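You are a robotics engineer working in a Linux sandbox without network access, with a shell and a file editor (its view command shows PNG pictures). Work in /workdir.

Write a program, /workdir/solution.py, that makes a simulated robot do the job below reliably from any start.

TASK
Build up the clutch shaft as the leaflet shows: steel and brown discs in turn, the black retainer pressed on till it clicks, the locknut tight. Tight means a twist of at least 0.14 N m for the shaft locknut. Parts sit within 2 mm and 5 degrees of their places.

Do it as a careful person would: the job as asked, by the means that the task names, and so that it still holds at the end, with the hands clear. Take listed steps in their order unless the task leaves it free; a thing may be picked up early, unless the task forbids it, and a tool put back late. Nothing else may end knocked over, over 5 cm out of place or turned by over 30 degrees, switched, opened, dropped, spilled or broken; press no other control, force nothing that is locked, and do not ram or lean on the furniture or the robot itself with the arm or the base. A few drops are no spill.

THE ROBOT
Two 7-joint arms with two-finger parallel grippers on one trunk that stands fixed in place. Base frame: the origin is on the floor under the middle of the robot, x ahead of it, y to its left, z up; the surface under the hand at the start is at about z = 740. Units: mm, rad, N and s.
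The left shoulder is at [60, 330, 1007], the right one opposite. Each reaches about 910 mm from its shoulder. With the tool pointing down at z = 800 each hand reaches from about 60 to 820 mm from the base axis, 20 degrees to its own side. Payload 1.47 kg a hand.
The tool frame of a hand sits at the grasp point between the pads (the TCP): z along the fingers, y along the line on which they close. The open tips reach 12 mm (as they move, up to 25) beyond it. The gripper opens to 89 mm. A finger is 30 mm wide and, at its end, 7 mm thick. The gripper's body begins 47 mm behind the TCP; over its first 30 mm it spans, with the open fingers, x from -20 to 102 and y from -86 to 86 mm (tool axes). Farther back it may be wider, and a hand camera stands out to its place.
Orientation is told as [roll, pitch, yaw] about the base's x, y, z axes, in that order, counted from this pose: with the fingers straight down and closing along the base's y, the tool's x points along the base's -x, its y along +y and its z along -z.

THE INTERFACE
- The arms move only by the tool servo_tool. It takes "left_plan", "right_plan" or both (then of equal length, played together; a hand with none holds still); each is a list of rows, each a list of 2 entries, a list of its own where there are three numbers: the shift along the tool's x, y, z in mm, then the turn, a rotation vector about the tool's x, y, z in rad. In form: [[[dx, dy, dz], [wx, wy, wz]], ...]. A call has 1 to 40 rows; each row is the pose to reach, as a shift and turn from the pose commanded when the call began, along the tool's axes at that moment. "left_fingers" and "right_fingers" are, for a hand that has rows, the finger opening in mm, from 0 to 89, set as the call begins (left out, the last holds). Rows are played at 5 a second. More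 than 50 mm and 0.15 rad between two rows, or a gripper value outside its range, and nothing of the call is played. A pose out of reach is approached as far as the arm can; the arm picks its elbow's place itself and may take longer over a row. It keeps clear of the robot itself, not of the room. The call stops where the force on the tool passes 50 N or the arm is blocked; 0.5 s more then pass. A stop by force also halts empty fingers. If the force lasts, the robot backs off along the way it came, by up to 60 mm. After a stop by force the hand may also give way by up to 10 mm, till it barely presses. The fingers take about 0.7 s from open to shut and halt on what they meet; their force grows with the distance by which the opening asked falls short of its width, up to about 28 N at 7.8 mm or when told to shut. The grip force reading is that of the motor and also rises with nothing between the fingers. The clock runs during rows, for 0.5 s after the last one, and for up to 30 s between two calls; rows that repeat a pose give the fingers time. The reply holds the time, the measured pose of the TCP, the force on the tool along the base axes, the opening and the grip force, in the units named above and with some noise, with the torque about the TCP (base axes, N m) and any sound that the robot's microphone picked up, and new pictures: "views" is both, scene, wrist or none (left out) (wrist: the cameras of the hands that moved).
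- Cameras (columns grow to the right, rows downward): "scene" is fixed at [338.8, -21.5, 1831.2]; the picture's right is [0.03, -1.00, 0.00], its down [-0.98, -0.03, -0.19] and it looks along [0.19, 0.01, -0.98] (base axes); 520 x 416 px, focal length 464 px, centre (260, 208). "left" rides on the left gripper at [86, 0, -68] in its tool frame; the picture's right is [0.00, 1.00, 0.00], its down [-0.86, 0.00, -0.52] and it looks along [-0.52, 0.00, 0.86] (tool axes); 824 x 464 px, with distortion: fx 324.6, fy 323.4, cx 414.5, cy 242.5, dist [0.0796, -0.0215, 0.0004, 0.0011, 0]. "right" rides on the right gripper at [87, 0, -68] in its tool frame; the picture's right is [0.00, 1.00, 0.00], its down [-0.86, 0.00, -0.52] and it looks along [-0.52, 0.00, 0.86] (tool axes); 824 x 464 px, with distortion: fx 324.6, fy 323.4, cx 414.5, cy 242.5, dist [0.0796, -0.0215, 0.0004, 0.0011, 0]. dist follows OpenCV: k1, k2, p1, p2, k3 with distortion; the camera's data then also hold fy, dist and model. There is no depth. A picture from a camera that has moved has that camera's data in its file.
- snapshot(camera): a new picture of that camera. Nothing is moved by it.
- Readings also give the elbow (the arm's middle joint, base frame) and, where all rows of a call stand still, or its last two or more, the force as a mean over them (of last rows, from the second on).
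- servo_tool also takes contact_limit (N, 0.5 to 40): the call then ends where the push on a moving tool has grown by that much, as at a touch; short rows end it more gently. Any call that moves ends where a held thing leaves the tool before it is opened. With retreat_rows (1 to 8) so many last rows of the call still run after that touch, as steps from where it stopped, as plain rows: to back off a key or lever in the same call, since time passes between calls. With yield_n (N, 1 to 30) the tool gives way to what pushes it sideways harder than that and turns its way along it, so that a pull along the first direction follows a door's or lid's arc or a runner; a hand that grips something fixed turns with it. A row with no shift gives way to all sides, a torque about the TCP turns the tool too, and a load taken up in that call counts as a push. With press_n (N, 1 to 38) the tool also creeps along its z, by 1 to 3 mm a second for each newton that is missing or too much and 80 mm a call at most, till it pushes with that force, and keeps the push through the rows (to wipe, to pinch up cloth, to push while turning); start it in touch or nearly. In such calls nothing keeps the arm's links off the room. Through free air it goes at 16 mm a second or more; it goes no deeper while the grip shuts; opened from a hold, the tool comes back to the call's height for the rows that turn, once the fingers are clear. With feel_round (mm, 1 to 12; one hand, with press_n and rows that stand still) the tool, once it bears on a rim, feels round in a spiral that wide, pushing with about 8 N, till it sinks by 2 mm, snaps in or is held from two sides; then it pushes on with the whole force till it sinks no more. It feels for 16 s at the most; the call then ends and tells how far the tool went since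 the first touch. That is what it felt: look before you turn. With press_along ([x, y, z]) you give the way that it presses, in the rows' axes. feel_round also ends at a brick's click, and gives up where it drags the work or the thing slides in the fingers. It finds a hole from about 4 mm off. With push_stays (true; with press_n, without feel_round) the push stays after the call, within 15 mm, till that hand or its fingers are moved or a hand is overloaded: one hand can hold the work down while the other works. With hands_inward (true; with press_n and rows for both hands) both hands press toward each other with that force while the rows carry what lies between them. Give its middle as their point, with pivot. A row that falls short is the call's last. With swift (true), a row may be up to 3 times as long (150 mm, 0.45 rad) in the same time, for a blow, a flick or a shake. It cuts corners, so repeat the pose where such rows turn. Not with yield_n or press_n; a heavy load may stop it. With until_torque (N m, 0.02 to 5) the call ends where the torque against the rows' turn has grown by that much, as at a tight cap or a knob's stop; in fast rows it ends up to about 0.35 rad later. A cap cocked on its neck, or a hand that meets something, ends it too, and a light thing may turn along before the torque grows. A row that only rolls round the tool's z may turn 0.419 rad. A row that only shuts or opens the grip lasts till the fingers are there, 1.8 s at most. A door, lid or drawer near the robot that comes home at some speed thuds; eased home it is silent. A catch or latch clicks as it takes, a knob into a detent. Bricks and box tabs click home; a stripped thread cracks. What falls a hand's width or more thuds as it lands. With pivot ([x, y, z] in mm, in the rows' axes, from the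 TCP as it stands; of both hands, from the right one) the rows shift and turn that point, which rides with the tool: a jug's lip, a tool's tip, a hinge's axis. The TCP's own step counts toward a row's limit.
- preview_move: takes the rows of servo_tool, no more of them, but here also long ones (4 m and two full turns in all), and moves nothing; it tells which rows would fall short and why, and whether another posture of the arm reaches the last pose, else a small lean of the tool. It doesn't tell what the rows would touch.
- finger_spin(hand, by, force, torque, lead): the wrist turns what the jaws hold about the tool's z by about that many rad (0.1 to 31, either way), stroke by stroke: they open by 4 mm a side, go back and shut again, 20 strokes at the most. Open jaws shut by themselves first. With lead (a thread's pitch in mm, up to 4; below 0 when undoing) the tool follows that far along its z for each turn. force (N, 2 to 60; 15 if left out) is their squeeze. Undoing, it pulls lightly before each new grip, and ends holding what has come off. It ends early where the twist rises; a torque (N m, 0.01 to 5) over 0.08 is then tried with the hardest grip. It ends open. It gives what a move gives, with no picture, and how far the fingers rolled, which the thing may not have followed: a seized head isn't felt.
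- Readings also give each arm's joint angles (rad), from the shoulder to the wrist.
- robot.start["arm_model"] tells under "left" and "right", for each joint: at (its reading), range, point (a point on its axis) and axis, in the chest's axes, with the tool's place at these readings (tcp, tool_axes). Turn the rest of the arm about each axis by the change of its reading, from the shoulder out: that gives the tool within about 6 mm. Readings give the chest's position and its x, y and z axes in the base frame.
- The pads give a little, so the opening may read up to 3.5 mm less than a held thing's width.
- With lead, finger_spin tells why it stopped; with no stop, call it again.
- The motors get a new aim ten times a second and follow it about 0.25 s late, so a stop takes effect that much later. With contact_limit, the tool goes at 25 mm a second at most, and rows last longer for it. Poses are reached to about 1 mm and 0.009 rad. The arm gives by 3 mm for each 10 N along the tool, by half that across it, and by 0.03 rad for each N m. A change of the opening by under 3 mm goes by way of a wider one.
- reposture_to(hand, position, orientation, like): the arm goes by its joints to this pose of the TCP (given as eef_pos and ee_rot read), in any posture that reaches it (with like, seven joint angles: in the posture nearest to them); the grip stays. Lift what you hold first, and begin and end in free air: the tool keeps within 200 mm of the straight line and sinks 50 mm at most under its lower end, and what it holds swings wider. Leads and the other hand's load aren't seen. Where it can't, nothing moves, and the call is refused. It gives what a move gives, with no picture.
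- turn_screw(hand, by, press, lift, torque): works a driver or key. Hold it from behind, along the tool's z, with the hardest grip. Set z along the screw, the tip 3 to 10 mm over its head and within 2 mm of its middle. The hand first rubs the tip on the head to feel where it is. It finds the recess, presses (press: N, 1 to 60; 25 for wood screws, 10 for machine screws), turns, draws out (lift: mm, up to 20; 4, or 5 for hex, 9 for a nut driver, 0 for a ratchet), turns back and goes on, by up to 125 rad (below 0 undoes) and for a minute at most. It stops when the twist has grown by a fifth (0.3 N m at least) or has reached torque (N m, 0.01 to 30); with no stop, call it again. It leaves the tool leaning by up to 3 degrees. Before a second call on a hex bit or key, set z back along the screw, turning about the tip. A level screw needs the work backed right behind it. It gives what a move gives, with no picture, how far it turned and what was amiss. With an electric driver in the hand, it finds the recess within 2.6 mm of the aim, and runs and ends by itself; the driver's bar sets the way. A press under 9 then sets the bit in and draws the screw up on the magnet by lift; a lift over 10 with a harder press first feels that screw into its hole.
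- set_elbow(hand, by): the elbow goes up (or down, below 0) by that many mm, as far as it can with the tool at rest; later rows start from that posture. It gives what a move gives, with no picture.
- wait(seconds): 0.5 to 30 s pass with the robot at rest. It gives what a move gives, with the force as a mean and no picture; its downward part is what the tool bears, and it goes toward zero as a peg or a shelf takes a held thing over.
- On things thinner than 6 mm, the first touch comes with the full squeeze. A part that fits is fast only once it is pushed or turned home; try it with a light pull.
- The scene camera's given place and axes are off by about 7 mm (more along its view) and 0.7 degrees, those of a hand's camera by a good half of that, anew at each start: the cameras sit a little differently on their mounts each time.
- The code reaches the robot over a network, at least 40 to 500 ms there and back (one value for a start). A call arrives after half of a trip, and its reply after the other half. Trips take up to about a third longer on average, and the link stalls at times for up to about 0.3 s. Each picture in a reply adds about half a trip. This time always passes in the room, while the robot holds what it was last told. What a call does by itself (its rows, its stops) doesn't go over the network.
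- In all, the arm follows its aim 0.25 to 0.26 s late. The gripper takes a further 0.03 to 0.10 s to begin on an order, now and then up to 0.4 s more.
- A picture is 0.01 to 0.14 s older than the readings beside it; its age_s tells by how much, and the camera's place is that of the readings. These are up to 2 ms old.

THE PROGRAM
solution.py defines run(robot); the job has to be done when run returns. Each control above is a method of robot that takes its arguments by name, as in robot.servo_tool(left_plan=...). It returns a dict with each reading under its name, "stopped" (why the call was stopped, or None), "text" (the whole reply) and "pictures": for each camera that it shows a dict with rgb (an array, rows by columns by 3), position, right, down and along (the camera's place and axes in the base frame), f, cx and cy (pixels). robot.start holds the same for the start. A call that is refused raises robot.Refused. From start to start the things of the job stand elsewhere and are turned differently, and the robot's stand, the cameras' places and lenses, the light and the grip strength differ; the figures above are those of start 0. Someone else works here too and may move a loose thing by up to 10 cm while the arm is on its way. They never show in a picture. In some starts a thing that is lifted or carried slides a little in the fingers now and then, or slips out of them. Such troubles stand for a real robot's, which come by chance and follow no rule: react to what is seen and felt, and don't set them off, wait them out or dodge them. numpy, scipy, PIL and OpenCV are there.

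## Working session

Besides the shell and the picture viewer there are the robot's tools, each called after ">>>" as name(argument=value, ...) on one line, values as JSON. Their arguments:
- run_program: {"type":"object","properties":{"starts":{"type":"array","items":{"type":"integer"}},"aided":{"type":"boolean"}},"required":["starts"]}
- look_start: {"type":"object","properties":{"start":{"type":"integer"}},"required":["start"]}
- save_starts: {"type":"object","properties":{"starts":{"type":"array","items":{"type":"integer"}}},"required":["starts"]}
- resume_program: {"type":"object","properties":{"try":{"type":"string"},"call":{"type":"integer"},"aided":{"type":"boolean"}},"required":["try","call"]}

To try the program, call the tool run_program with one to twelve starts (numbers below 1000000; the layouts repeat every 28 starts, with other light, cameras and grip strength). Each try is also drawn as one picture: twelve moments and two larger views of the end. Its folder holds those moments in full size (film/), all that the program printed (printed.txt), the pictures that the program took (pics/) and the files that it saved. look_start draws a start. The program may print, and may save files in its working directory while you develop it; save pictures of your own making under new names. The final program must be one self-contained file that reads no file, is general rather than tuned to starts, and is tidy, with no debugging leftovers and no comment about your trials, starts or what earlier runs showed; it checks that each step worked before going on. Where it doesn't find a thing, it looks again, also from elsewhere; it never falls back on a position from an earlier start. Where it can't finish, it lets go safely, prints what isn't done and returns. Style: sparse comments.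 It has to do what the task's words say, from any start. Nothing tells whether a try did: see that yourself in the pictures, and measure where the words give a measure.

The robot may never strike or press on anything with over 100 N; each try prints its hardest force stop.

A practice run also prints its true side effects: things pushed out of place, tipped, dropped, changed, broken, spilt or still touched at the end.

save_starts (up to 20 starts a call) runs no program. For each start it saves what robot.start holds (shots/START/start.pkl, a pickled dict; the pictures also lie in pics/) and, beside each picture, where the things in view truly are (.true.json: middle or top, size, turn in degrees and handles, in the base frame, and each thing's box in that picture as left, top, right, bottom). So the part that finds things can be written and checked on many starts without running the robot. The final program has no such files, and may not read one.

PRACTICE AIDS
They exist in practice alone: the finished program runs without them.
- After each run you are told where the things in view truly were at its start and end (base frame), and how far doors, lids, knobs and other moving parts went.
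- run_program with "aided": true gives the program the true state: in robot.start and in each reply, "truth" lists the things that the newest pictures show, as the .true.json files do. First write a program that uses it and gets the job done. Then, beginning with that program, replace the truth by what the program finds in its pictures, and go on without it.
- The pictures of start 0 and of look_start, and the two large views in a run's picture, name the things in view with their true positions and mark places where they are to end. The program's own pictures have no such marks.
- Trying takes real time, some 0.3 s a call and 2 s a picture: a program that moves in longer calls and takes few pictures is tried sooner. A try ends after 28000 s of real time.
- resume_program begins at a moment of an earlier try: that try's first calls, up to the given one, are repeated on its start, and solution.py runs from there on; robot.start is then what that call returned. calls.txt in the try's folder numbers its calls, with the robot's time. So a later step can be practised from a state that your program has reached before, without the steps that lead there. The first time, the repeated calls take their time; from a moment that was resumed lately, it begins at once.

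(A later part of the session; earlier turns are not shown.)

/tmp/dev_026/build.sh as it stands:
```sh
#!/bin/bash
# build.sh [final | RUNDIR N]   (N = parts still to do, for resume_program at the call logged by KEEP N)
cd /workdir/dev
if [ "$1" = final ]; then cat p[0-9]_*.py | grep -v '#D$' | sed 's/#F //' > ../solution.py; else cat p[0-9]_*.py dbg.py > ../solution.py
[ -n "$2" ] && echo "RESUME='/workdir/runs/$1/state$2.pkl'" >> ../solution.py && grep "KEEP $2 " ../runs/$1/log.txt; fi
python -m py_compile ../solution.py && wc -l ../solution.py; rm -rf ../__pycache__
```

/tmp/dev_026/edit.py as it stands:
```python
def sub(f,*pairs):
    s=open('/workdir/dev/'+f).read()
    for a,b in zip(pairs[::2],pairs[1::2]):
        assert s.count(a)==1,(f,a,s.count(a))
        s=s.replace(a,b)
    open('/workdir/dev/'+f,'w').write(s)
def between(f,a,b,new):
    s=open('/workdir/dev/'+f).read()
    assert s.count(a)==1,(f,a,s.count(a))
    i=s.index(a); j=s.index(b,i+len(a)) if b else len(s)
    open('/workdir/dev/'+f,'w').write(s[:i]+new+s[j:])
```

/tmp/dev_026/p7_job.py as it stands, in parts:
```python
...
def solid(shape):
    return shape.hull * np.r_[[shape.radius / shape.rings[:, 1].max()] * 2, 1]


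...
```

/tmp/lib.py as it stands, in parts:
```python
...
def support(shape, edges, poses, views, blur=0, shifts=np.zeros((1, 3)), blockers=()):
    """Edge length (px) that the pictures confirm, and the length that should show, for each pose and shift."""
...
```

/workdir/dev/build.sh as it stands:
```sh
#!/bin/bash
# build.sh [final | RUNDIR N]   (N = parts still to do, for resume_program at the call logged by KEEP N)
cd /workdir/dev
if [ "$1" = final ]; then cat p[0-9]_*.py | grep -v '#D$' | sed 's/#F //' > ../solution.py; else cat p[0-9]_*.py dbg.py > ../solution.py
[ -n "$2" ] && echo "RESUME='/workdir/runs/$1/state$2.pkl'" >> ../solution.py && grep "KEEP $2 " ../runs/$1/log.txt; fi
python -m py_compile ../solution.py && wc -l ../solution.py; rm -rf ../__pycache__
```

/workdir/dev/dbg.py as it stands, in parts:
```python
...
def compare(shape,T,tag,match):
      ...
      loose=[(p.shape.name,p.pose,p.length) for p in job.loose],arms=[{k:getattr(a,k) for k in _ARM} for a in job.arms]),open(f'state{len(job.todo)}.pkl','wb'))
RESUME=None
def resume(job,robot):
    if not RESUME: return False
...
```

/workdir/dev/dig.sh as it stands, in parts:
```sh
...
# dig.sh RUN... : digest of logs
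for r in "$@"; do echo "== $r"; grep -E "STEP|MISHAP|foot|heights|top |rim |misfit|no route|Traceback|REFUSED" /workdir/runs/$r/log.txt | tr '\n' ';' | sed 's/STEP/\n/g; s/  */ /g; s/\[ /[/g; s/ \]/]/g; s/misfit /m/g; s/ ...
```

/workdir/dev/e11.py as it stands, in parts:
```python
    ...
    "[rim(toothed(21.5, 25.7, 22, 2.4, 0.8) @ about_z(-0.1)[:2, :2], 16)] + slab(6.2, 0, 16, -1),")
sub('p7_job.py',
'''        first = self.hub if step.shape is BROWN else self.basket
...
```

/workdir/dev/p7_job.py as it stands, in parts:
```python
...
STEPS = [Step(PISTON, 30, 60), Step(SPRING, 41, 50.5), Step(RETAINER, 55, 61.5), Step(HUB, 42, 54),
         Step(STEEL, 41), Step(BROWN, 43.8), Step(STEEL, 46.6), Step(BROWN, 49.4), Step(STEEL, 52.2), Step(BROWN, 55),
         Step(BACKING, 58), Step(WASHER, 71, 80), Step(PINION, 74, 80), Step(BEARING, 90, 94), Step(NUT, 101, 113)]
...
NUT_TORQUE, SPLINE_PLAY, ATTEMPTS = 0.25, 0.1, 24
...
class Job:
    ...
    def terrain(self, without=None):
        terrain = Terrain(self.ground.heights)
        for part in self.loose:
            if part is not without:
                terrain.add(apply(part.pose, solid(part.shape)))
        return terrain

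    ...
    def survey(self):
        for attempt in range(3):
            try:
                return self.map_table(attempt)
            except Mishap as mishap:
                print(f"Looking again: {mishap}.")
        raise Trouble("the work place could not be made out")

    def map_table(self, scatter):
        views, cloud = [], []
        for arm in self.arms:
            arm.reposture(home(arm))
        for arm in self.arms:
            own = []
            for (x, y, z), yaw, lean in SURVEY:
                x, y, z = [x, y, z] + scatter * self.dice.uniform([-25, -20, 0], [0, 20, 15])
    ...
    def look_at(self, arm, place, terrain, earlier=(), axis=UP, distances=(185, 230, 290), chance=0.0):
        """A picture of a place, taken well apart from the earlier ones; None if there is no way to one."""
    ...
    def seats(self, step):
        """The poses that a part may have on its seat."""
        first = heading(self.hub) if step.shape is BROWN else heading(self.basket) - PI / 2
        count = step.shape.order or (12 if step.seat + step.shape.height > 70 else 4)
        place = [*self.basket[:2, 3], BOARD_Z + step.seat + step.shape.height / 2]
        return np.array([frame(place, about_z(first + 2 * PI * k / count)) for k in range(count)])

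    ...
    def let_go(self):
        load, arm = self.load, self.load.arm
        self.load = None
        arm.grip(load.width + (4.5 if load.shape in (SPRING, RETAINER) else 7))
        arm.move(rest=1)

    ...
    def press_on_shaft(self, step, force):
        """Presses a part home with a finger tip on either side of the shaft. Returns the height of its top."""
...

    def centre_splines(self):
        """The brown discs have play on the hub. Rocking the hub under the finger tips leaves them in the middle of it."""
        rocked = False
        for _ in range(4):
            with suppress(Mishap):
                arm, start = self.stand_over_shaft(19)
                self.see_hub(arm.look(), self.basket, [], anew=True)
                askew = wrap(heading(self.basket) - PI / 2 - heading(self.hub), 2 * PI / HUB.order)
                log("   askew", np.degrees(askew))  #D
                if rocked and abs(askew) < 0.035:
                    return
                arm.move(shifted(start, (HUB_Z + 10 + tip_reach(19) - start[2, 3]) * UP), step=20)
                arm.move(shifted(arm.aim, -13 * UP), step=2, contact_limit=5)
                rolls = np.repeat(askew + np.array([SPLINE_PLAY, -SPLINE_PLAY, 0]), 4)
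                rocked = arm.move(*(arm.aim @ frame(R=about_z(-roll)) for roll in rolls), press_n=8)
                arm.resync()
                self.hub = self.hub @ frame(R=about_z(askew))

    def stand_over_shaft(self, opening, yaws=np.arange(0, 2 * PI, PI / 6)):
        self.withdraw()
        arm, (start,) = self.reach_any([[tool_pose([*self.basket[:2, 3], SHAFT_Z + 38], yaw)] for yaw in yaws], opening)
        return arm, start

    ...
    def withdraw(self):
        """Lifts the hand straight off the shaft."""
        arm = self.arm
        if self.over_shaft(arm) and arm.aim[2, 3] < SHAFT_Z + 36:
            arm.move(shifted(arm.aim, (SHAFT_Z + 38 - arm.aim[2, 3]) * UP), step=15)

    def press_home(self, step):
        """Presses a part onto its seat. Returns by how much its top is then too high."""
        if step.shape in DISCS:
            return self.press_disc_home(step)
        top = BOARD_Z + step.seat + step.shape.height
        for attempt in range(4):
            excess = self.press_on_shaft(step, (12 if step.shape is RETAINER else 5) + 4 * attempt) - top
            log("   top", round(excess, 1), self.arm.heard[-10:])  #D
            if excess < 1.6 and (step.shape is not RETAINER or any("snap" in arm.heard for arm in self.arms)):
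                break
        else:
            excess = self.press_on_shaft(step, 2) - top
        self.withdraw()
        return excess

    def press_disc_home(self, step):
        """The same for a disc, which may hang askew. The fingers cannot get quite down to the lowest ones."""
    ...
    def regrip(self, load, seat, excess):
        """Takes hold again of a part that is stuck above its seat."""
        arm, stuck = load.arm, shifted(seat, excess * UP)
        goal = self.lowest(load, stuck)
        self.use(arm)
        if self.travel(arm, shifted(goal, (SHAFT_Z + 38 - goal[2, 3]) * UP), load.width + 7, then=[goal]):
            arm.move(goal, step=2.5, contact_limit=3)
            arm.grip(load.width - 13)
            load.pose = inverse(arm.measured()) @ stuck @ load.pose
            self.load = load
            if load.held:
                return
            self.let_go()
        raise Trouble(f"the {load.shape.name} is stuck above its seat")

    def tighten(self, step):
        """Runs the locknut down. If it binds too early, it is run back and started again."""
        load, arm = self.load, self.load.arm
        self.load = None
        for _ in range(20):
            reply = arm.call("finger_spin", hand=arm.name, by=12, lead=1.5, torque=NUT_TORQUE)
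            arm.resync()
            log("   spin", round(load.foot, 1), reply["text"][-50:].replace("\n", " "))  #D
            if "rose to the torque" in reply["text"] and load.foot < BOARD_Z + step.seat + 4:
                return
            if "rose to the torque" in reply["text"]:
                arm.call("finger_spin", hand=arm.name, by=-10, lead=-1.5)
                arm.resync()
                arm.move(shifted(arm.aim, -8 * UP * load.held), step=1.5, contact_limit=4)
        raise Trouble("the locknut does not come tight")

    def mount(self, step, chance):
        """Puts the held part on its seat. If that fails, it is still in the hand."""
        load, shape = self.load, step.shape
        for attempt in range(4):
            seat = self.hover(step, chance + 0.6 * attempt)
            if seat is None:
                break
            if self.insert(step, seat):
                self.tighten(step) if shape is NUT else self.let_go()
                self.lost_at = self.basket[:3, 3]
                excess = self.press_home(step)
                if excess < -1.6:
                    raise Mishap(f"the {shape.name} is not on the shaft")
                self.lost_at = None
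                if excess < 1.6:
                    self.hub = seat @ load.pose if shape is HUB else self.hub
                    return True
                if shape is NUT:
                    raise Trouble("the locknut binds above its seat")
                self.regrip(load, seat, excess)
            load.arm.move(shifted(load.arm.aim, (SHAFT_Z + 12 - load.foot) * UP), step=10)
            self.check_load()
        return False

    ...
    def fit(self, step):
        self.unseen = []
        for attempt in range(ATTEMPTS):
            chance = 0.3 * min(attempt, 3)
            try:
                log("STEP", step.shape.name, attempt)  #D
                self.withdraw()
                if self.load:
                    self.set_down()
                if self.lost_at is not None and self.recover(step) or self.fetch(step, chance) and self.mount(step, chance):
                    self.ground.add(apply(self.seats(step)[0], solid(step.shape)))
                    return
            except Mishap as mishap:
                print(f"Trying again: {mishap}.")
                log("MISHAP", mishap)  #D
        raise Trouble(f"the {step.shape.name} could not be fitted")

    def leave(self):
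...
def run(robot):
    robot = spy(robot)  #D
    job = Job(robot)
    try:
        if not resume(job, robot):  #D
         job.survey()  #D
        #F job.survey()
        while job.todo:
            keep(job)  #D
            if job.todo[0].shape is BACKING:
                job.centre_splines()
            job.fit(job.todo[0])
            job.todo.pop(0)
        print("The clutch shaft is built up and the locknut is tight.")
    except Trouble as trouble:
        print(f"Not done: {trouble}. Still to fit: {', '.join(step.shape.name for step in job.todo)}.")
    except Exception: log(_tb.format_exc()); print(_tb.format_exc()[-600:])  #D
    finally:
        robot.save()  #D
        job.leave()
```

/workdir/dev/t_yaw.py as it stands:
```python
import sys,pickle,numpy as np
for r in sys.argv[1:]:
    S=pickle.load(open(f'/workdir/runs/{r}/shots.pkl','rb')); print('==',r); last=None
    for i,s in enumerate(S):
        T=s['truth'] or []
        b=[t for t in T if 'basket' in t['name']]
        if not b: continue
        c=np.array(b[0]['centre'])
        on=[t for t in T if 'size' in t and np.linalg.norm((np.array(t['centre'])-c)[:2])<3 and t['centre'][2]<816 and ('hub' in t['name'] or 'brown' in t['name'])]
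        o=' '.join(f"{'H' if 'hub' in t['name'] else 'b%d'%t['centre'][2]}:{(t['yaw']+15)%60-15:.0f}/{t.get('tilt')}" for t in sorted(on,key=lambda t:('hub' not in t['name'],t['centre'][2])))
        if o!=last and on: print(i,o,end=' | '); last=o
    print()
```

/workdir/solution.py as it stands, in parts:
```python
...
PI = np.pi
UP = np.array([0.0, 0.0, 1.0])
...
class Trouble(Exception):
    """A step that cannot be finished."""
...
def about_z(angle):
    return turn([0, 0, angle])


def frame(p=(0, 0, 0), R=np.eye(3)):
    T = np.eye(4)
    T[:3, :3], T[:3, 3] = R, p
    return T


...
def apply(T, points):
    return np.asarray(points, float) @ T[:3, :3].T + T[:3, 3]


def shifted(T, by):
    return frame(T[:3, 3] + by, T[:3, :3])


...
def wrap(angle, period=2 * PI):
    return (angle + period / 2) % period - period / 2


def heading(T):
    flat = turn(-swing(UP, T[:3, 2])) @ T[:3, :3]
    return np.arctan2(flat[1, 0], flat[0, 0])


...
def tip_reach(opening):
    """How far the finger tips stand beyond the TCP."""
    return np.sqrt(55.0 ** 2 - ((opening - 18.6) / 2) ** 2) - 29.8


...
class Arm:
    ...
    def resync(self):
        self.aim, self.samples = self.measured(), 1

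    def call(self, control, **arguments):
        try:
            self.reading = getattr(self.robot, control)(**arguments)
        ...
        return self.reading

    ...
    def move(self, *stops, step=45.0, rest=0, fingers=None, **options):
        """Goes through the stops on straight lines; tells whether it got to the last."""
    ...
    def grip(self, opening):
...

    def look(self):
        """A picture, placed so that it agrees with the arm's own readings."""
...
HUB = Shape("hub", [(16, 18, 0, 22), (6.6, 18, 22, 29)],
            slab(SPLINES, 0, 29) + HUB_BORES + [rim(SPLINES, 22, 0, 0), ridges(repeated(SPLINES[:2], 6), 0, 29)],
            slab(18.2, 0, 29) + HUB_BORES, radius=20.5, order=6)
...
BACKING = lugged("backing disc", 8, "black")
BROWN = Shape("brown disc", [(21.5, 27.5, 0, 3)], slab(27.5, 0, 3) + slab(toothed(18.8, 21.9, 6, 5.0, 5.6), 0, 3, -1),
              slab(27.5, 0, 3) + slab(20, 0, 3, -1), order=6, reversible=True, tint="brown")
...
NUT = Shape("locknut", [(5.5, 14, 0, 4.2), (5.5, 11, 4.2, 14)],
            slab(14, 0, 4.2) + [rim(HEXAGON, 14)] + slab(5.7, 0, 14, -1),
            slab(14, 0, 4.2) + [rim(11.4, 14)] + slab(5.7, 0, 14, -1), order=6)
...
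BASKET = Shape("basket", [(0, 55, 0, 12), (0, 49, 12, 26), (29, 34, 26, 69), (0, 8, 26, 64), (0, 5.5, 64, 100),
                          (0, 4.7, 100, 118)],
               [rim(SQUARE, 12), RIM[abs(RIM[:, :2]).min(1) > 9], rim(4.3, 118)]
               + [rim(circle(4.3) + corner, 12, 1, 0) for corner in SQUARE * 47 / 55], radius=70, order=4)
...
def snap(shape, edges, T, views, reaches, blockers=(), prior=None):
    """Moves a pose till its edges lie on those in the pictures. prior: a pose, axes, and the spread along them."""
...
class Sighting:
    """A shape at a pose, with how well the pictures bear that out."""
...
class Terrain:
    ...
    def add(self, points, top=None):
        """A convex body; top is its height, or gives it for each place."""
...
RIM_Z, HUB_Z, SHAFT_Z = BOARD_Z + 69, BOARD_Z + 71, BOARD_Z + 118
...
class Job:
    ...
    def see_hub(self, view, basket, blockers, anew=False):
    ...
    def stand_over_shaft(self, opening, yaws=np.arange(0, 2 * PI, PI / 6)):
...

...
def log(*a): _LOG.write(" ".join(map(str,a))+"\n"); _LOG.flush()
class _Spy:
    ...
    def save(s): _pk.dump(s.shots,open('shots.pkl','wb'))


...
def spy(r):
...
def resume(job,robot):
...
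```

```bash
cd /workdir/dev; python t_yaw.py 030_start71; sed -n '1,/STEP/p' ../runs/030_start71/log.txt | cut -c1-220 | head -50;  sed -n '/STEP locknut/,$p' ../runs/030_start71/log.txt | sed -n '/in hand/,$p' | cut -c1-300 | head -40
```

```text
== 030_start71
0 H:-1/0 b797:-7/0 b803:-2/0 b809:-6/0 | 1 H:-15/0 b797:-13/0 b803:-13/0 b809:-13/0 | 2 H:39/0 b797:41/0 b803:41/0 b809:41/0 | 3 H:37/0 b797:40/0 b803:40/0 b809:40/0 | 7 H:35/0 b797:39/0 b803:39/0 b809:39/0 | 
KEEP 5 call 0
      #2 999s r servo [555.1, -20.5, 907.6] [-0.005, -0.004, 3.134] F [0.7, 0.9, -1.4] w 18.4 0.2 q [ 1.18  0.56 -0.78  0.43  0.29] 
      #3 pic 0 right
  hover hub [555.61 -20.49 808.5 ] tilt 0 yaw -121 m 0.47 | err [ 0.61 -0.49 -0.5 ] true tilt 0 dyaw 0.1
   askew -29.11098228131943
      #4 1001s r servo [555.4, -19.9, 858.9] [-0.003, -0.005, -3.14] F [-0.6, -0.5, -0.7] w 18.4 0.1 q [ 1.17  0.63 -0.76  0.5   0.25] 
      #5 1003s r servo [555.7, -20.6, 848.8] [-0.003, -0.005, -3.14] F [0.0, -0.3, 0.4] w 18.4 0.1 q [ 1.16  0.64 -0.75  0.5   0.24] stopped in row 7 (right hand): touch
      #6 1007s r servo [557.7, -19.7, 848.7] [-0.004, 0.002, 2.63] F [1.9, -0.7, 6.1] w 18.4 0.1 q [ 1.21  0.68 -0.81  0.56  0.72] 
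      #7 1009s r servo [555.9, -20.0, 902.7] [0.002, -0.004, 2.634] F [1.3, -1.0, -1.0] w 18.4 0.0 q [ 1.22  0.6  -0.85  0.48  0.76] 
      #9 1010s r servo [555.4, -20.5, 907.9] [-0.005, -0.002, 2.618] F [0.2, -0.6, 0.5] w 18.4 0.0 q [ 1.23  0.59 -0.85  0.48  0.78] 
      #10 pic 1 right
  hover hub [554.63 -19.73 808.5 ] tilt 0 yaw -135 m 0.48 | err [-0.37  0.27 -0.5 ] true tilt 0 dyaw -0.2
   askew -14.739609487278125
      #11 1012s r servo [555.9, -20.1, 857.5] [0.002, 0.002, 2.618] F [1.3, -0.1, -0.2] w 18.4 0.1 q [ 1.22  0.67 -0.83  0.55  0.74] 
      #12 1014s r servo [555.8, -20.3, 848.8] [0.002, 0.002, 2.618] F [-0.3, -0.5, 0.8] w 18.4 0.1 q [ 1.22  0.68 -0.82  0.56  0.74] stopped in row 7 (right hand): touch
      #13 1018s r servo [557.2, -20.9, 848.6] [-0.004, 0.007, 2.351] F [1.0, -0.9, 8.1] w 18.4 0.4 q [ 1.24  0.69 -0.85  0.58  0.99] 
      #14 1020s r servo [555.5, -20.5, 903.8] [0.0, 0.005, 2.354] F [0.8, 0.5, 0.0] w 18.4 0.1 q [ 1.26  0.61 -0.89  0.51  1.03] 
      #16 1021s r servo [556.4, -20.3, 907.4] [0.002, -0.002, 2.1] F [-0.8, -0.2, 0.2] w 18.4 0.1 q [ 1.27  0.63 -0.93  0.54  1.27] 
      #17 pic 2 right
  hover hub [554.9  -19.47 808.5 ] tilt 0 yaw -142 m 0.48 | err [-0.1  -0.47 -0.5 ] true tilt 0 dyaw -1.0
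   askew -7.978229082600736
      #18 1023s r servo [555.4, -20.7, 857.4] [0.002, -0.001, 2.101] F [-0.5, 0.4, 0.0] w 18.4 0.1 q [ 1.26  0.7  -0.9   0.61  1.23] 
      #19 1025s r servo [555.1, -20.3, 848.7] [0.002, -0.001, 2.101] F [0.1, -0.2, 0.6] w 18.4 0.1 q [ 1.26  0.71 -0.89  0.62  1.22] stopped in row 7 (right hand): touch
      #20 1029s r servo [556.5, -20.5, 848.7] [-0.003, 0.002, 1.953] F [-0.6, 0.0, 7.3] w 18.4 0.5 q [ 1.27  0.72 -0.9   0.63  1.36] 
      #21 1030s r servo [555.7, -20.7, 903.4] [0.0, 0.002, 1.957] F [1.1, -0.6, 0.1] w 18.4 0.0 q [ 1.29  0.64 -0.94  0.55  1.4 ] 
      #23 1032s r servo [555.1, -20.0, 907.3] [0.004, -0.002, 2.095] F [-0.8, -0.7, 0.0] w 18.4 0.1 q [ 1.27  0.62 -0.92  0.53  1.28] 
      #24 pic 3 right
  hover hub [554.91 -19.78 808.5 ] tilt 0 yaw -143 m 0.50 | err [-0.09 -0.78 -0.5 ] true tilt 0 dyaw -0.2
   askew -6.741281986931647
      #25 1034s r servo [555.7, -21.0, 857.7] [0.0, 0.0, 2.093] F [-0.1, 0.2, 0.3] w 18.4 0.1 q [ 1.26  0.69 -0.89  0.59  1.24] 
      #26 1036s r servo [555.4, -20.1, 848.8] [0.0, 0.0, 2.093] F [-0.7, 0.8, 1.0] w 18.4 0.3 q [ 1.25  0.7  -0.87  0.6   1.23] stopped in row 7 (right hand): touch
      #27 1039s r servo [556.9, -20.0, 848.5] [-0.007, 0.0, 1.976] F [-1.1, -0.8, 7.6] w 19.1 0.7 q [ 1.26  0.71 -0.88  0.62  1.34] 
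STEP backing disc 0
  in hand 2 [0.41 0.34 0.48 0.37] moved [ 0.13 -0.01  0.01  2.7   0.48 -3.72] locknut [557.46 -17.51 891.93] tilt 7 yaw 31 m 0.48 | err [1.46 2.49 3.93] true tilt 1 dyaw 2.0
  hover basket [555.67 -20.05 811.  ] tilt 0 yaw 0 m 0.59 | err [ 0.67 -0.05  0.  ] true tilt 0 dyaw 0.1
STEP locknut 1
      #163 pic 25 right
  in hand 1 [0.45 0.51 0.46 0.31] moved [-0.04 -0.   -0.    2.42 -0.04 -1.85] locknut [556.84 -18.51 890.11] tilt 5 yaw 30 m 0.51 | err [0.84 1.49 2.11] true tilt 1 dyaw 1.3
      #165 1262s r servo [554.3, 117.8, 814.1] [-0.002, 0.091, -1.964] F [0.1, 0.1, -1.1] w 23.9 28.3 q [ 0.83  0.79 -0.14  0.18 -0.56] 
      #166 1263s r servo [554.3, 118.2, 793.7] [-0.002, 0.091, -1.964] F [0.0, -0.7, -1.3] w 23.9 27.8 q [ 0.83  0.81 -0.14  0.18 -0.56] 
      #167 1266s r servo [554.7, 118.7, 784.8] [-0.002, 0.091, -1.964] F [-0.1, 0.5, 0.4] w 23.9 28.3 q [ 0.82  0.83 -0.13  0.18 -0.56] stopped in row 8 (right hand): touch
      #168 1268s r servo [554.6, 118.7, 784.8] [-0.002, 0.091, -1.964] F [-0.4, 0.0, 0.1] w 38.3 0.0 q [ 0.82  0.83 -0.13  0.18 -0.56] 
      #169 1269s r servo [553.8, 114.3, 839.8] [-0.001, 0.089, -1.964] F [0.1, -1.2, -0.2] w 38.3 0.2 q [ 0.82  0.74 -0.14  0.16 -0.55] 
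      #171 1274s r servo [329.6, -450.4, 1021.2] [0.0, -0.002, -1.0] F [-0.5, 0.3, 0.1] w 38.3 0.0 q [ 0.41 -0.81 -0.6  -0.43 -2.11] 
      #173 1277s l servo [572.4, 164.5, 870.5] [0.004, -0.002, 1.175] F [-0.8, 1.0, 0.6] w 88.8 0.0 q [ 0.52  0.34 -0.22  0.09 -1.72] 
      #174 pic 26 left
      #176 1281s l servo [580.9, 92.2, 826.9] [0.006, -0.005, 2.349] F [0.0, -0.7, -0.5] w 88.8 0.1 q [ 0.74  0.53 -0.36  0.24 -0.52] 
      #177 pic 27 left
  close locknut [555.41 120.88 759.36] tilt 2 yaw 38 m 0.65 | err [ 0.41 -0.12  0.36] true tilt 0 dyaw 1.2
  plan left 0.0 True 38.4 [ 0.    0.   -1.    0.    0.   24.62]
      #179 1284s l servo [554.0, 120.7, 827.0] [0.005, -0.007, 2.231] F [-1.0, 0.3, -0.5] w 37.9 0.1 q [ 0.73  0.42 -0.36  0.2  -0.65] 
      #180 pic 28 left
  before locknut [555.59 120.98 759.01] tilt 0 yaw 38 m 0.61 | err [ 0.59 -0.02  0.01] true tilt 0 dyaw 0.8
      #181 1285s l servo [554.3, 121.2, 804.8] [0.005, -0.007, 2.231] F [0.7, -0.2, 0.3] w 37.9 0.1 q [ 0.72  0.47 -0.34  0.22 -0.66] 
      #182 1288s l servo [554.2, 120.8, 783.2] [0.005, -0.007, 2.232] F [0.2, 0.0, 0.8] w 37.9 0.1 q [ 0.71  0.51 -0.33  0.24 -0.67] 
      #183 1289s l servo [554.2, 120.9, 783.4] [0.004, -0.007, 2.232] F [0.2, 0.0, 1.1] w 24.4 28.3 q [ 0.71  0.51 -0.33  0.24 -0.67] 
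      #184 1291s l servo [554.3, 121.2, 832.9] [0.005, -0.007, 2.23] F [0.6, 0.4, -0.6] w 24.4 28.0 q [ 0.72  0.41 -0.35  0.19 -0.64] 
      #186 1294s l servo [554.7, -19.5, 913.0] [-0.002, -0.004, 2.096] F [-0.3, -0.5, -1.5] w 24.4 27.5 q [ 0.84  0.52 -0.29  0.15 -0.53] 
      #187 pic 29 left
  in hand 0 [0.63 0.64 0.63 0.64] moved [ 0.06 -0.01  0.   -0.39 -0.09 -0.04] locknut [554.65 -19.73 888.58] tilt 3 yaw 30 m 0.63 | err [-0.35  0.27 -0.42] true tilt 0 dyaw 0.3
  hover basket [555.5  -21.23 811.  ] tilt 0 yaw 0 m 0.61 | err [ 0.5  -1.23  0.  ] true tilt 0 dyaw 0.1
      #189 1296s l servo [553.7, -19.7, 905.3] [-0.005, 0.056, 2.094] F [0.4, 0.0, -0.9] w 24.4 27.9 q [ 0.84  0.48 -0.28  0.18 -0.54] 
      #190 1298s l servo [553.9, -19.9, 901.3] [-0.005, 0.056, 2.094] F [1.0, 0.3, 0.7] w 24.4 28.0 q [ 0.84  0.49 -0.28  0.18 -0.54] stopped in row 4 (left hand): touch
   foot 870.0
      #191 1303s l servo [553.6, -17.6, 893.3] [-0.005, 0.061, 2.094] F [0.2, -1.7, 0.2] w 24.4 27.8 q [ 0.83  0.49 -0.27  0.18 -0.55] the left tool went since the first touch: [-0.3, 2.2, -8.2] | stopped in row 4 (left hand): it sank and bears again, or is held from two sides
   foot 862.0
      #192 1352s l finge [554.8, -19.0, 890.6] [0.023, 0.058, 2.658] F [0.3, -0.8, -0.5] w 37.1 0.1 q [0.59 0.48 0.02 0.01 0.12] fingers rolled: 12.008 | strokes: 6
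   spin 859.3 [0.0, 0.0, 1.0]] fingers rolled: 12.008 strokes: 6
      #193 1392s l finge [554.6, -18.5, 889.6] [-0.063, -0.033, 0.087] F [-0.2, 0.6, 0.1] w 36.6 0.1 q [ 0.14  0.55  0.58 -0.31 -2.25] fingers rolled: 12.008 | strokes: 5
   spin 858.3 [0.0, 0.0, 1.0]] fingers rolled: 12.008 strokes: 5
      #194 1440s l finge [554.2, -18.2, 888.2] [-0.082, 0.007, 0.649] F [0.6, -0.4, -0.3] w 37.1 0.1 q [ 0.17  0.53  0.53 -0.27 -1.71] fingers rolled: 12.008 | strokes: 5
   spin 856.9 [0.0, 0.0, 1.0]] fingers rolled: 12.008 strokes: 5
      #195 1465s l finge [553.5, -17.0, 894.4] [0.065, 0.056, -3.124] F [-1.5, -0.2, -0.2] w 0.0 22.9 q [ 0.52  0.45  0.1  -0.03  0.64] fingers rolled: 1.518 | strokes: 2 | stopped: the grip shut on nothing
```

```bash
cd /workdir/dev; for r in 029_start71 029_start57 029_start61 029_start68; do echo == $r; grep -B1 -E "^   spin" ../runs/$r/log.txt | grep finge | cut -c1-210; done; ./build.sh 029_start71 5; cat >> ../solution.py <<'E'

def run(robot):
    robot=spy(robot); job=Job(robot); resume(job,robot)
    try:
        sign=1
        for opening,force,rows in [(19,8,2),(19,4,2),(19,16,2),(28,8,2),(28,4,2),(28,16,2),(28,8,8),(32,8,2),(14,8,2),(28,8,1)]:
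          for sign in (1,1,-1,-1)[:2] if opening==19 else (-1,-1) if force!=8 else (1,1):
            arm,start=job.stand_over_shaft(opening)
            job.see_hub(arm.look(), job.basket, [], anew=True); h0=heading(job.hub)
            arm.move(shifted(start, (HUB_Z + 10 + tip_reach(opening) - start[2, 3]) * UP), step=20)
            arm.move(shifted(arm.aim, -13 * UP), step=2, contact_limit=min(force,5))
            arm.move(rest=2,press_n=force); arm.resync(); z=arm.aim[2,3]
            arm.call('servo_tool',**{arm.name+'_plan':[[[0,0,0],[0,0,-sign*0.2*(k+1)/rows]] for k in range(rows)]},press_n=force)
            arm.resync()
            arm.move(shifted(arm.aim,50*UP),step=25)
            job.see_hub(arm.look(), job.basket, [], anew=True)
            print(opening,force,rows,sign,round(wrap(heading(job.hub)-h0,PI/3)/0.2*sign,2),end=' | ')
    except Exception: log(_tb.format_exc()); print(_tb.format_exc()[-600:])
    robot.save()
E
```

```text
== 029_start71
      #764 1294s r finge [554.4, -20.4, 889.4] [-0.032, -0.01, 1.611] F [-0.5, -0.1, 0.1] w 37.3 0.0 q [ 0.67  0.43 -0.13  0.06  2.05] fingers rolled: 12.008 | strokes: 5
   spin 857.4 [0.0, 0.0, 1.0]] fingers rolled: 12.008 strokes: 5
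      #765 1342s r finge [554.5, -20.6, 886.6] [-0.035, 0.012, 2.18] F [-1.2, 1.5, -0.1] w 37.3 0.0 q [ 0.58  0.43 -0.03  0.    1.52] fingers rolled: 12.008 | strokes: 5
   spin 854.6 [0.0, 0.0, 1.0]] fingers rolled: 12.008 strokes: 5
      #766 1390s r finge [554.0, -20.2, 884.4] [-0.037, 0.031, 2.744] F [-0.5, -0.1, -0.1] w 37.3 0.1 q [ 0.7   0.42 -0.16  0.08  0.91] fingers rolled: 12.008 | strokes: 6
   spin 852.4 [0.0, 0.0, 1.0]] fingers rolled: 12.008 strokes: 6
      #767 1404s r finge [554.4, -20.3, 884.2] [-0.023, -0.042, 1.026] F [0.9, 0.7, -0.3] w 37.7 0.2 q [ 0.92  0.46 -0.42  0.22  2.53] fingers rolled: 1.484 | strokes: 3 | stopped: the twist at the wrist rose t
== 029_start57
      #800 1260s r finge [555.2, -119.9, 892.3] [-0.012, 0.005, 1.084] F [0.2, -0.4, 0.2] w 37.0 0.1 q [ 0.62  0.3  -0.23  0.07  2.41] fingers rolled: 12.008 | strokes: 5
   spin 859.3 [0.0, 0.0, 1.0]] fingers rolled: 12.008 strokes: 5
      #801 1308s r finge [555.1, -119.4, 889.6] [-0.007, 0.014, 1.646] F [0.7, -0.8, -0.4] w 37.0 0.0 q [ 0.49  0.3  -0.09  0.01  1.89] fingers rolled: 12.008 | strokes: 5
   spin 856.6 [0.0, 0.0, 1.0]] fingers rolled: 12.008 strokes: 5
      #802 1356s r finge [555.2, -119.8, 886.2] [0.016, 0.017, 2.206] F [-0.1, -0.4, -0.7] w 36.4 0.1 q [ 0.41  0.32 -0.   -0.02  1.36] fingers rolled: 12.008 | strokes: 5
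   spin 853.2 [0.0, 0.0, 1.0]] fingers rolled: 12.008 strokes: 5
      #803 1378s r finge [555.0, -119.8, 885.7] [0.007, -0.026, -1.592] F [-0.6, 0.9, -0.4] w 37.5 0.0 q [ 0.12  0.33  0.32 -0.16 -1.03] fingers rolled: 1.518 | strokes: 3 | stopped: the twist at the wrist rose
== 029_start61
      #803 1236s l finge [554.8, 80.5, 892.8] [0.012, 0.04, 1.618] F [-0.2, -0.3, 0.0] w 37.2 0.0 q [-0.01  0.39  0.52 -0.18 -0.94] fingers rolled: 12.008 | strokes: 6
   spin 860.0 [0.0, 0.0, 1.0]] fingers rolled: 12.008 strokes: 6
      #804 1284s l finge [554.8, 80.4, 890.9] [0.03, 0.03, 2.185] F [0.5, 0.0, 0.4] w 37.2 0.0 q [ 0.12  0.37  0.37 -0.11 -0.42] fingers rolled: 12.008 | strokes: 6
   spin 858.1 [0.0, 0.0, 1.0]] fingers rolled: 12.008 strokes: 6
      #805 1323s l finge [554.5, 80.9, 888.9] [-0.04, -0.007, -0.396] F [-0.1, 0.2, 1.5] w 37.2 0.1 q [-0.19  0.45  0.73 -0.3  -2.88] fingers rolled: 12.008 | strokes: 5
   spin 856.1 [0.0, 0.0, 1.0]] fingers rolled: 12.008 strokes: 5
      #806 1346s l finge [555.0, 80.4, 887.9] [0.028, 0.03, 2.066] F [-0.5, 0.2, -0.5] w 36.5 0.1 q [ 0.16  0.37  0.33 -0.09 -0.56] fingers rolled: 1.553 | strokes: 3 | stopped: the twist at the wrist rose to t
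== 029_start68
      #786 1407s r finge [555.2, -119.6, 890.9] [-0.002, -0.01, 1.602] F [-0.3, 0.6, 1.1] w 37.5 0.0 q [ 0.48  0.3  -0.08  0.04  1.91] fingers rolled: 12.008 | strokes: 5
   spin 858.9 [0.0, 0.0, 1.0]] fingers rolled: 12.008 strokes: 5
      #787 1457s r finge [554.8, -120.1, 888.6] [-0.014, -0.009, 2.166] F [-0.9, 0.5, -0.1] w 37.5 0.1 q [0.39 0.3  0.01 0.01 1.37] fingers rolled: 12.008 | strokes: 5
   spin 856.6 [0.0, 0.0, 1.0]] fingers rolled: 12.008 strokes: 5
      #788 1506s r finge [554.2, -120.2, 886.1] [-0.021, -0.004, 2.721] F [0.2, -0.5, 0.2] w 37.5 0.1 q [ 0.32  0.3   0.08 -0.01  0.83] fingers rolled: 12.008 | strokes: 5
   spin 854.1 [0.0, 0.0, 1.0]] fingers rolled: 12.008 strokes: 5
      #789 1521s r finge [555.0, -120.2, 886.1] [0.002, -0.024, 1.026] F [0.3, -0.8, 0.1] w 37.5 0.0 q [ 0.52  0.3  -0.13  0.07  2.47] fingers rolled: 1.1 | strokes: 3 | stopped: the twist at the wrist rose to 
KEEP 5 call 600
2064 ../solution.py
```

>>> resume_program(try="029_start71", call=600, aided=true)

```text
start 71: the program ran to its end; ended at 1222 s after 199 calls; force stops 0; side effects: none; picture: runs/031_start71/film.png
truly, at the start (base frame, mm): clutch piston middle [439.0, 192.0, 751.0], turned 108.0 degrees; green return spring middle [558.0, 220.0, 759.0], turned -143.0 degrees; splined hub middle [789.0, -358.0, 762.0], turned -116.0 degrees; lugged steel disc middle [710.0, 85.0, 762.0], turned -90.0 degrees; brown sintered disc middle [710.0, -125.0, 762.0], turned -90.0 degrees; lugged steel disc middle [640.0, 185.0, 762.0], turned -90.0 degrees; brown sintered disc middle [640.0, -225.0, 762.0], turned -90.0 degrees; lugged steel disc middle [710.0, 285.0, 762.0], turned -90.0 degrees; brown sintered disc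 middle [710.0, -325.0, 762.0], turned -90.0 degrees; thick backing disc middle [733.0, 185.0, 765.0], turned -90.0 degrees; brass thrust washer middle [530.0, -145.0, 762.0], turned -90.0 degrees; clutch pinion middle [447.0, -256.0, 748.0], turned -113.0 degrees; blue sealed bearing middle [623.0, -155.0, 757.0], turned 132.0 degrees; black spring retainer middle [894.0, 235.0, 744.0], turned -75.0 degrees; shaft locknut middle [479.0, -344.0, 759.0], turned -180.0 degrees; clutch basket middle [555.0, -20.0, 811.0], turned -90.0 degrees
truly, at the end (base frame, mm): splined hub middle [556.0, -19.0, 809.0], turned -36.0 degrees; lugged steel disc middle [556.0, -20.0, 806.0], turned -88.0 degrees; brown sintered disc middle [556.0, -19.0, 809.0], turned -42.0 degrees; lugged steel disc middle [556.0, -20.0, 794.0], turned -88.0 degrees; brown sintered disc middle [556.0, -19.0, 803.0], turned -42.0 degrees; lugged steel disc middle [556.0, -20.0, 800.0], turned -88.0 degrees; thick backing disc middle [733.0, 185.0, 765.0], turned -90.0 degrees; brass thrust washer middle [530.0, -145.0, 762.0], turned -90.0 degrees; clutch pinion middle [447.0, -256.0, 748.0], turned -113.0 degrees; blue sealed bearing middle [623.0, -155.0, 757.0], turned 132.0 degrees; shaft locknut middle [479.0, -344.0, 759.0], turned -180.0 degrees; clutch basket middle [556.0, -20.0, 811.0], turned -90.0 degrees; clutch kit board middle [625.0, -20.0, 751.0], turned -90.0 degrees; clutch leaflet middle [894.0, -34.0, 873.0], turned -90.0 degrees; teal t-shirt middle [372.0, 703.0, 794.0], its own corners (two of the hem, then the upper outer ends) [[432.0, 709.0, 746.0], [421.0, 735.0, 745.0], [453.0, 703.0, 758.0], [411.0, 798.0, 783.0]], the middle of its top edge [353.0, 752.0, 848.0],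 10% lying open; grey laundry tote middle [480.0, 690.0, 782.0], turned -180.0 degrees
19 8 2 1 0.75 | 19 8 2 1 0.19 | 19 4 2 1 0.22 | 19 4 2 1 0.06 | 19 16 2 1 0.63 | 19 16 2 1 0.26 | 28 8 2 1 0.05 | 28 8 2 1 0.04 | 28 4 2 -1 0.63 | 28 4 2 -1 0.81 | 28 16 2 -1 0.05 | 28 16 2 -1 -0.01 | 28 8 8 1 0.78 | 28 8 8 1 -0.28 | 32 8 2 1 0.02 | 32 8 2 1 0.06 | 14 8 2 1 0.1 | 14 8 2 1 -0.01 | 28 8 1 1 -0.07 | 28 8 1 1 -0.02 |
```

```bash
cd /workdir/dev
cat > e12.py <<'E'
from edit import *
between('p7_job.py', '    def centre_splines(self):', '    def stand_over_shaft', '''    def centre_disc(self, step):
        """A brown disc has play on the splines. It is set true by turning the hub under the finger tips, which slip."""
        true, blockers = heading(self.basket) - PI / 2, [(BASKET.rings, self.basket), (HUB.rings, self.hub)]
        if NOMINAL is not None: true = NOMINAL  #D
        for attempt in range(10):
            view = self.look_at(self.arm, self.hub[:3, 3], self.terrain(), distances=(185,))
            if view is None:
                return
            self.see_hub(view, self.basket, [], anew=True)
            seat = frame([*self.hub[:2, 3], BOARD_Z + step.seat + BROWN.height / 2], self.hub[:3, :3])
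            disc = snap(BROWN, BROWN.edges, seat, [view], (1.5, 1, 0.6, 0.4), blockers,
                        (seat, np.eye(3), [0.7, 0.7, 0.01, 1e-4, 1e-4, 0.1]))
            compare(BROWN, disc, "seated", Sighting(BROWN, disc, [view], blockers).match)  #D
            askew, hub_askew = (wrap(heading(pose) - true, 2 * PI / HUB.order) for pose in (disc, self.hub))
            roll = -hub_askew - np.sign(askew) * SPLINE_PLAY * (abs(askew) > 0.045)
            log("   askew", np.degrees([askew, hub_askew, roll]))  #D
            if abs(askew) < 0.045 and abs(roll) < 0.035:
                return
            arm, start = self.stand_over_shaft(19)
            arm.move(shifted(start, (HUB_Z + 10 + tip_reach(19) - start[2, 3]) * UP), step=20)
            arm.move(shifted(arm.aim, -13 * UP), step=2, contact_limit=5)
            arm.move(arm.aim @ frame(R=about_z(-1.3 * roll)), rest=1, press_n=10)
            arm.resync()
            self.withdraw()

''')
between('p7_job.py', '    def tighten(self, step):', '    def mount(', '''    def tighten(self, step):
        """Runs the locknut down with a fresh, upright hold every two turns, and back if it binds too early."""
        top, tight = BOARD_Z + step.seat + NUT.height, False
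        for _ in range(16):
            excess, arm = self.press_on_shaft(step, 3) - top, self.arm
            log("   top", round(excess, 1), tight)  #D
            if excess < -1.6 or tight and excess < 1.6:
                self.withdraw()
                return excess
            arm.grip(38)
            arm.move(frame([*self.basket[:2, 3], top + excess - 8 + tip_reach(26)], arm.aim[:3, :3]), step=3, contact_limit=4)
            how = dict(by=-10, lead=-1.5) if tight else dict(by=12, lead=1.5, torque=NUT_TORQUE)
            tight = "rose to the torque" in arm.call("finger_spin", hand=arm.name, **how)["text"] and not tight
            arm.resync()
            arm.grip(38)
        raise Trouble("the locknut does not come tight")

''')
sub('p7_job.py',
'''                self.tighten(step) if shape is NUT else self.let_go()
''', '''                self.let_go()
''',
'''                if shape is NUT:
                    raise Trouble("the locknut binds above its seat")
''', '',
'''            return self.press_disc_home(step)
''', '''            return self.press_disc_home(step)
        if step.shape is NUT:
            return self.tighten(step)
''',
'''            if job.todo[0].shape is BACKING:
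                job.centre_splines()
''', '',
'''                    self.ground.add(apply(self.seats(step)[0], solid(step.shape)))
                    return
            except Mishap as mishap:
                print(f"Trying again: {mishap}.")
                log("MISHAP", mishap)  #D
        raise Trouble(f"the {step.shape.name} could not be fitted")
''', '''                    break
            except Mishap as mishap:
                print(f"Trying again: {mishap}.")
                log("MISHAP", mishap)  #D
        else:
            raise Trouble(f"the {step.shape.name} could not be fitted")
        self.ground.add(apply(self.seats(step)[0], solid(step.shape)))
        if step.shape is BROWN:
            with suppress(Mishap):
                self.centre_disc(step)
''')
sub('dbg.py', 'RESUME=None\n', 'RESUME=NOMINAL=None\n')
E
python e12.py; ./build.sh 029_start71 9; cat >> ../solution.py <<'E'
NOMINAL=0.0
def run(robot):
    global NOMINAL
    robot=spy(robot); job=Job(robot); resume(job,robot)
    try:
        for NOMINAL in (0.0,0.1,0.2,0.1,0.0,-0.1,-0.2,-0.1,0.0):
            log('STEP',NOMINAL); job.centre_disc(STEPS[5])
    except Exception: log(_tb.format_exc()); print(_tb.format_exc()[-600:])
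    robot.save()
E
```

```text
KEEP 9 call 360
2074 ../solution.py
```

>>> resume_program(try="029_start71", call=360, aided=true)

```text
start 71: the program ran to its end; ended at 926 s after 270 calls; force stops 0; side effects: none; picture: runs/032_start71/film.png
truly, at the start (base frame, mm): clutch piston middle [439.0, 192.0, 751.0], turned 108.0 degrees; green return spring middle [558.0, 220.0, 759.0], turned -143.0 degrees; splined hub middle [789.0, -358.0, 762.0], turned -116.0 degrees; lugged steel disc middle [710.0, 85.0, 762.0], turned -90.0 degrees; brown sintered disc middle [710.0, -125.0, 762.0], turned -90.0 degrees; lugged steel disc middle [640.0, 185.0, 762.0], turned -90.0 degrees; brown sintered disc middle [640.0, -225.0, 762.0], turned -90.0 degrees; lugged steel disc middle [710.0, 285.0, 762.0], turned -90.0 degrees; brown sintered disc middle [710.0, -325.0, 762.0], turned -90.0 degrees; thick backing disc middle [733.0, 185.0, 765.0], turned -90.0 degrees; brass thrust washer middle [530.0, -145.0, 762.0], turned -90.0 degrees; clutch pinion middle [447.0, -256.0, 748.0], turned -113.0 degrees; blue sealed bearing middle [623.0, -155.0, 757.0], turned 132.0 degrees; black spring retainer middle [894.0, 235.0, 744.0], turned -75.0 degrees; shaft locknut middle [479.0, -344.0, 759.0], turned -180.0 degrees; clutch basket middle [555.0, -20.0, 811.0], turned -90.0 degrees
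truly, at the end (base frame, mm): clutch piston middle [556.0, -20.0, 793.0], turned 140.0 degrees; green return spring middle [556.0, -20.0, 800.0], turned -115.0 degrees; splined hub middle [556.0, -20.0, 809.0], turned -60.0 degrees; lugged steel disc middle [710.0, 85.0, 762.0], turned -90.0 degrees; brown sintered disc middle [710.0, -125.0, 762.0], turned -90.0 degrees; lugged steel disc middle [556.0, -20.0, 794.0], turned -90.0 degrees; brown sintered disc middle [640.0, -225.0, 762.0], turned -90.0 degrees; lugged steel disc middle [710.0, 285.0, 762.0], turned -90.0 degrees; brown sintered disc middle [556.0, -19.0, 797.0], turned -61.0 degrees; thick backing disc middle [733.0, 185.0, 765.0], turned -90.0 degrees; brass thrust washer middle [530.0, -145.0, 762.0], turned -90.0 degrees; clutch pinion middle [447.0, -256.0, 748.0], turned -113.0 degrees; blue sealed bearing middle [623.0, -155.0, 757.0], turned 132.0 degrees; black spring retainer middle [556.0, -20.0, 811.0], turned -114.0 degrees; shaft locknut middle [479.0, -344.0, 759.0], turned -180.0 degrees; clutch basket middle [556.0, -20.0, 811.0], turned -90.0 degrees
```

```bash
cd /workdir/dev; grep -E "^STEP|askew|seated|hover hub|Traceback" ../runs/032_start71/log.txt | sed -E 's/.*seated.* m ([0-9.]+).*dyaw (.*)/B m\1 e\2/; s/.*hover hub.* m ([0-9.]+).*dyaw (.*)/H e\2/; s/  */ /g' | tr '\n' ' ' | sed 's/STEP/\nSTEP/g; s/\] /]\n     /g'; python t_yaw.py 032_start71
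```

```text
STEP 0.0 H e-0.8 B m0.40 e0.0  askew [-6.95 -1.76 7.49]
     H e-0.6 B m0.35 e1.6  askew [ 2.6 7.44 -13.17]
     H e-0.7 B m0.36 e-0.3  askew [-0.32 -6.75 6.75]
     H e1.0 B m0.31 e-0.2  askew [-0.21 0.99 -0.99]
     
STEP 0.1 H e1.2 B m0.31 e1.1  askew [-4.66 -4.58 10.31]
     H e-1.4 B m0.34 e1.1  askew [-0.59 3.85 -3.85]
     H e0.4 B m0.33 e0.5  askew [-1.24 3.62 -3.62]
     H e0.7 B m0.32 e0.4  askew [-1.37 2.93 -2.93]
     H e-0.7 B m0.33 e-1.0  askew [-2.69 -0.45 6.18]
     H e-1.3 B m0.35 e0.9  askew [-0.78 2.97 -2.97]
     H e-0.4 B m0.35 e0.1  askew [-1.67 0.88 -0.88]
     
STEP 0.2 H e-0.3 B m0.35 e-0.1  askew [-7.55 -4.77 10.5 ]
     H e-1.4 B m0.32 e0.5  askew [-0.93 4.12 -4.12]
     H e0.1 B m0.27 e-1.0  askew [-2.43 1.67 -1.67]
     
STEP 0.1 H e-0.7 B m0.29 e-0.3  askew [ 3.98 6.55 -12.28]
     H e-0.5 B m0.36 e-0.4  askew [-0.09 -7.23 7.23]
     H e-1.2 B m0.33 e-0.8  askew [-0.53 1.11 -1.11]
     
STEP 0.0 H e-1.3 B m0.33 e-1.1  askew [ 4.88 6.73 -12.46]
     H e-0.3 B m0.35 e-0.6  askew [ 4.39 -2.35 -3.38]
     H e0.2 B m0.38 e-0.2  askew [ 1.78 -4.76 4.76]
     H e-0.4 B m0.33 e0.2  askew [ 2.22 -0.44 0.44]
     
STEP -0.1 H e0.8 B m0.34 e0.1  askew [ 7.78 6.55 -12.28]
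     H e0.2 B m0.31 e-10.0  askew [-12.27 -9.05 14.78]
     H e-0.0 B m0.39 e-0.4  askew [-1.71 3.69 -3.69]
     H e0.8 B m0.35 e-0.2  askew [-1.49 0.57 -0.57]
     
STEP -0.2 H e-0.4 B m0.36 e0.8  askew [ 5.3 5.03 -10.76]
     H e0.5 B m0.34 e-1.1  askew [ 0.34 -4.99 4.99]
     H e-1.0 B m0.30 e-1.7  askew [-0.21 -3.57 3.57]
     H e-0.9 B m0.32 e-0.6  askew [ 0.86 -0.39 0.39]
     
STEP -0.1 H e-0.2 B m0.29 e-0.4  askew [-4.63 -5.51 11.24]
     H e-0.6 B m0.33 e0.2  askew [-1.06 4.09 -4.09]
     H e-0.2 B m0.33 e0.3  askew [-1. 2.49 -2.49]
     H e0.6 B m0.34 e1.2  askew [-0.08 1.31 -1.31]
     
STEP 0.0 H e-0.2 B m0.31 e1.5  askew [-5.51 -5.21 10.94]
     H e-1.2 B m0.40 e0.3  askew [ 0.29 4.77 -4.77]
     H e-0.7 B m0.36 e1.0  askew [ 0.01 -0.65 0.65]
     == 032_start71
0 H:-1/0 b797:-7/0 | 1 H:8/0 b797:1/0 | 2 H:-6/0 b797:0/0 | 3 H:0/0 b797:0/0 | 5 H:11/0 b797:4/0 | 6 H:9/0 b797:4/0 | 7 H:8/0 b797:4/0 | 8 H:6/0 b797:4/0 | 9 H:10/0 b797:4/0 | 10 H:7/0 b797:4/0 | 12 H:17/0 b797:10/0 | 13 H:13/0 b797:10/0 | 15 H:-1/0 b797:6/0 | 16 H:8/0 b797:6/0 | 18 H:-2/0 b797:5/0 | 19 H:-5/0 b797:2/0 | 20 H:0/0 b797:2/0 | 22 H:-15/0 b797:-8/0 | 23 H:-2/0 b797:-7/0 | 24 H:-6/0 b797:-7/0 | 26 H:43/0 b797:-10/0 | 27 H:-14/0 b797:-10/0 | 28 H:-11/0 b797:-10/0 | 30 H:-1/0 b797:-7/0 | 31 H:-3/0 b797:-7/0 | 32 H:-5/0 b797:-7/0 | 34 H:6/0 b797:0/0 | 35 H:0/0 b797:-1/0 | 
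```

```bash
cd /workdir/dev; cat > e13.py <<'E'
from edit import *
between('p7_job.py', '    def centre_disc(self, step):', '    def stand_over_shaft', '''    def see_splines(self, step, view):
        """By how much the hub and the uppermost brown disc are turned from their places."""
        self.see_hub(view, self.basket, [], anew=True)
        blockers = [(BASKET.rings, self.basket), (HUB.rings, self.hub)]
        place = [*self.hub[:2, 3], BOARD_Z + step.seat + BROWN.height / 2]
        poses = np.array([frame(place, about_z(heading(self.hub) + k * SPLINE_PLAY / 3)) for k in range(-4, 5)])
        disc = poses[support(BROWN, BROWN.edges, poses, [view], 0.35, blockers=blockers)[0].argmax()]
        disc = snap(BROWN, BROWN.edges, disc, [view], (0.8, 0.6, 0.4), blockers,
                    (disc, np.eye(3), [0.7, 0.7, 0.01, 1e-4, 1e-4, 0.05]))
        compare(BROWN, disc, "seated", Sighting(BROWN, disc, [view], blockers).match)  #D
        return [wrap(heading(pose) - heading(self.basket) + PI / 2, 2 * PI / HUB.order) for pose in (self.hub, disc)]

    def centre_disc(self, step):
        """A brown disc has play on the splines. It is set true by turning the hub under the finger tips, which slip."""
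        for _ in range(12):
            with suppress(Mishap):
                self.withdraw()
                view = self.look_at(self.arm, self.hub[:3, 3], self.terrain(), distances=(185,))
                if view is None:
                    break
                hub, disc = self.see_splines(step, view)
                roll = -hub - np.sign(disc) * SPLINE_PLAY * (abs(disc) > 0.04)
                log("   askew", np.degrees([disc, hub, roll]))  #D
                if abs(disc) < 0.04 and abs(hub) < 0.03:
                    return
                arm, start = self.stand_over_shaft(19)
                arm.move(shifted(start, (HUB_Z + 10 + tip_reach(19) - start[2, 3]) * UP), step=20)
                arm.move(shifted(arm.aim, -13 * UP), step=2, contact_limit=5)
                arm.move(arm.aim @ frame(R=about_z(-1.2 * roll - 0.025 * np.sign(roll))), rest=1, press_n=10)
                arm.resync()
        print("A brown disc is on its seat, but could not be centred in its play.")

''')
sub('p7_job.py', '''            with suppress(Mishap):
                self.centre_disc(step)
''', '''            self.centre_disc(step)
''')
sub('dbg.py', 'RESUME=NOMINAL=None\n', 'RESUME=None\n')
E
python e13.py; ./build.sh; sed -i 's/|misfit|/|misfit|askew|/' dig.sh
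```

```text
2079 ../solution.py
```

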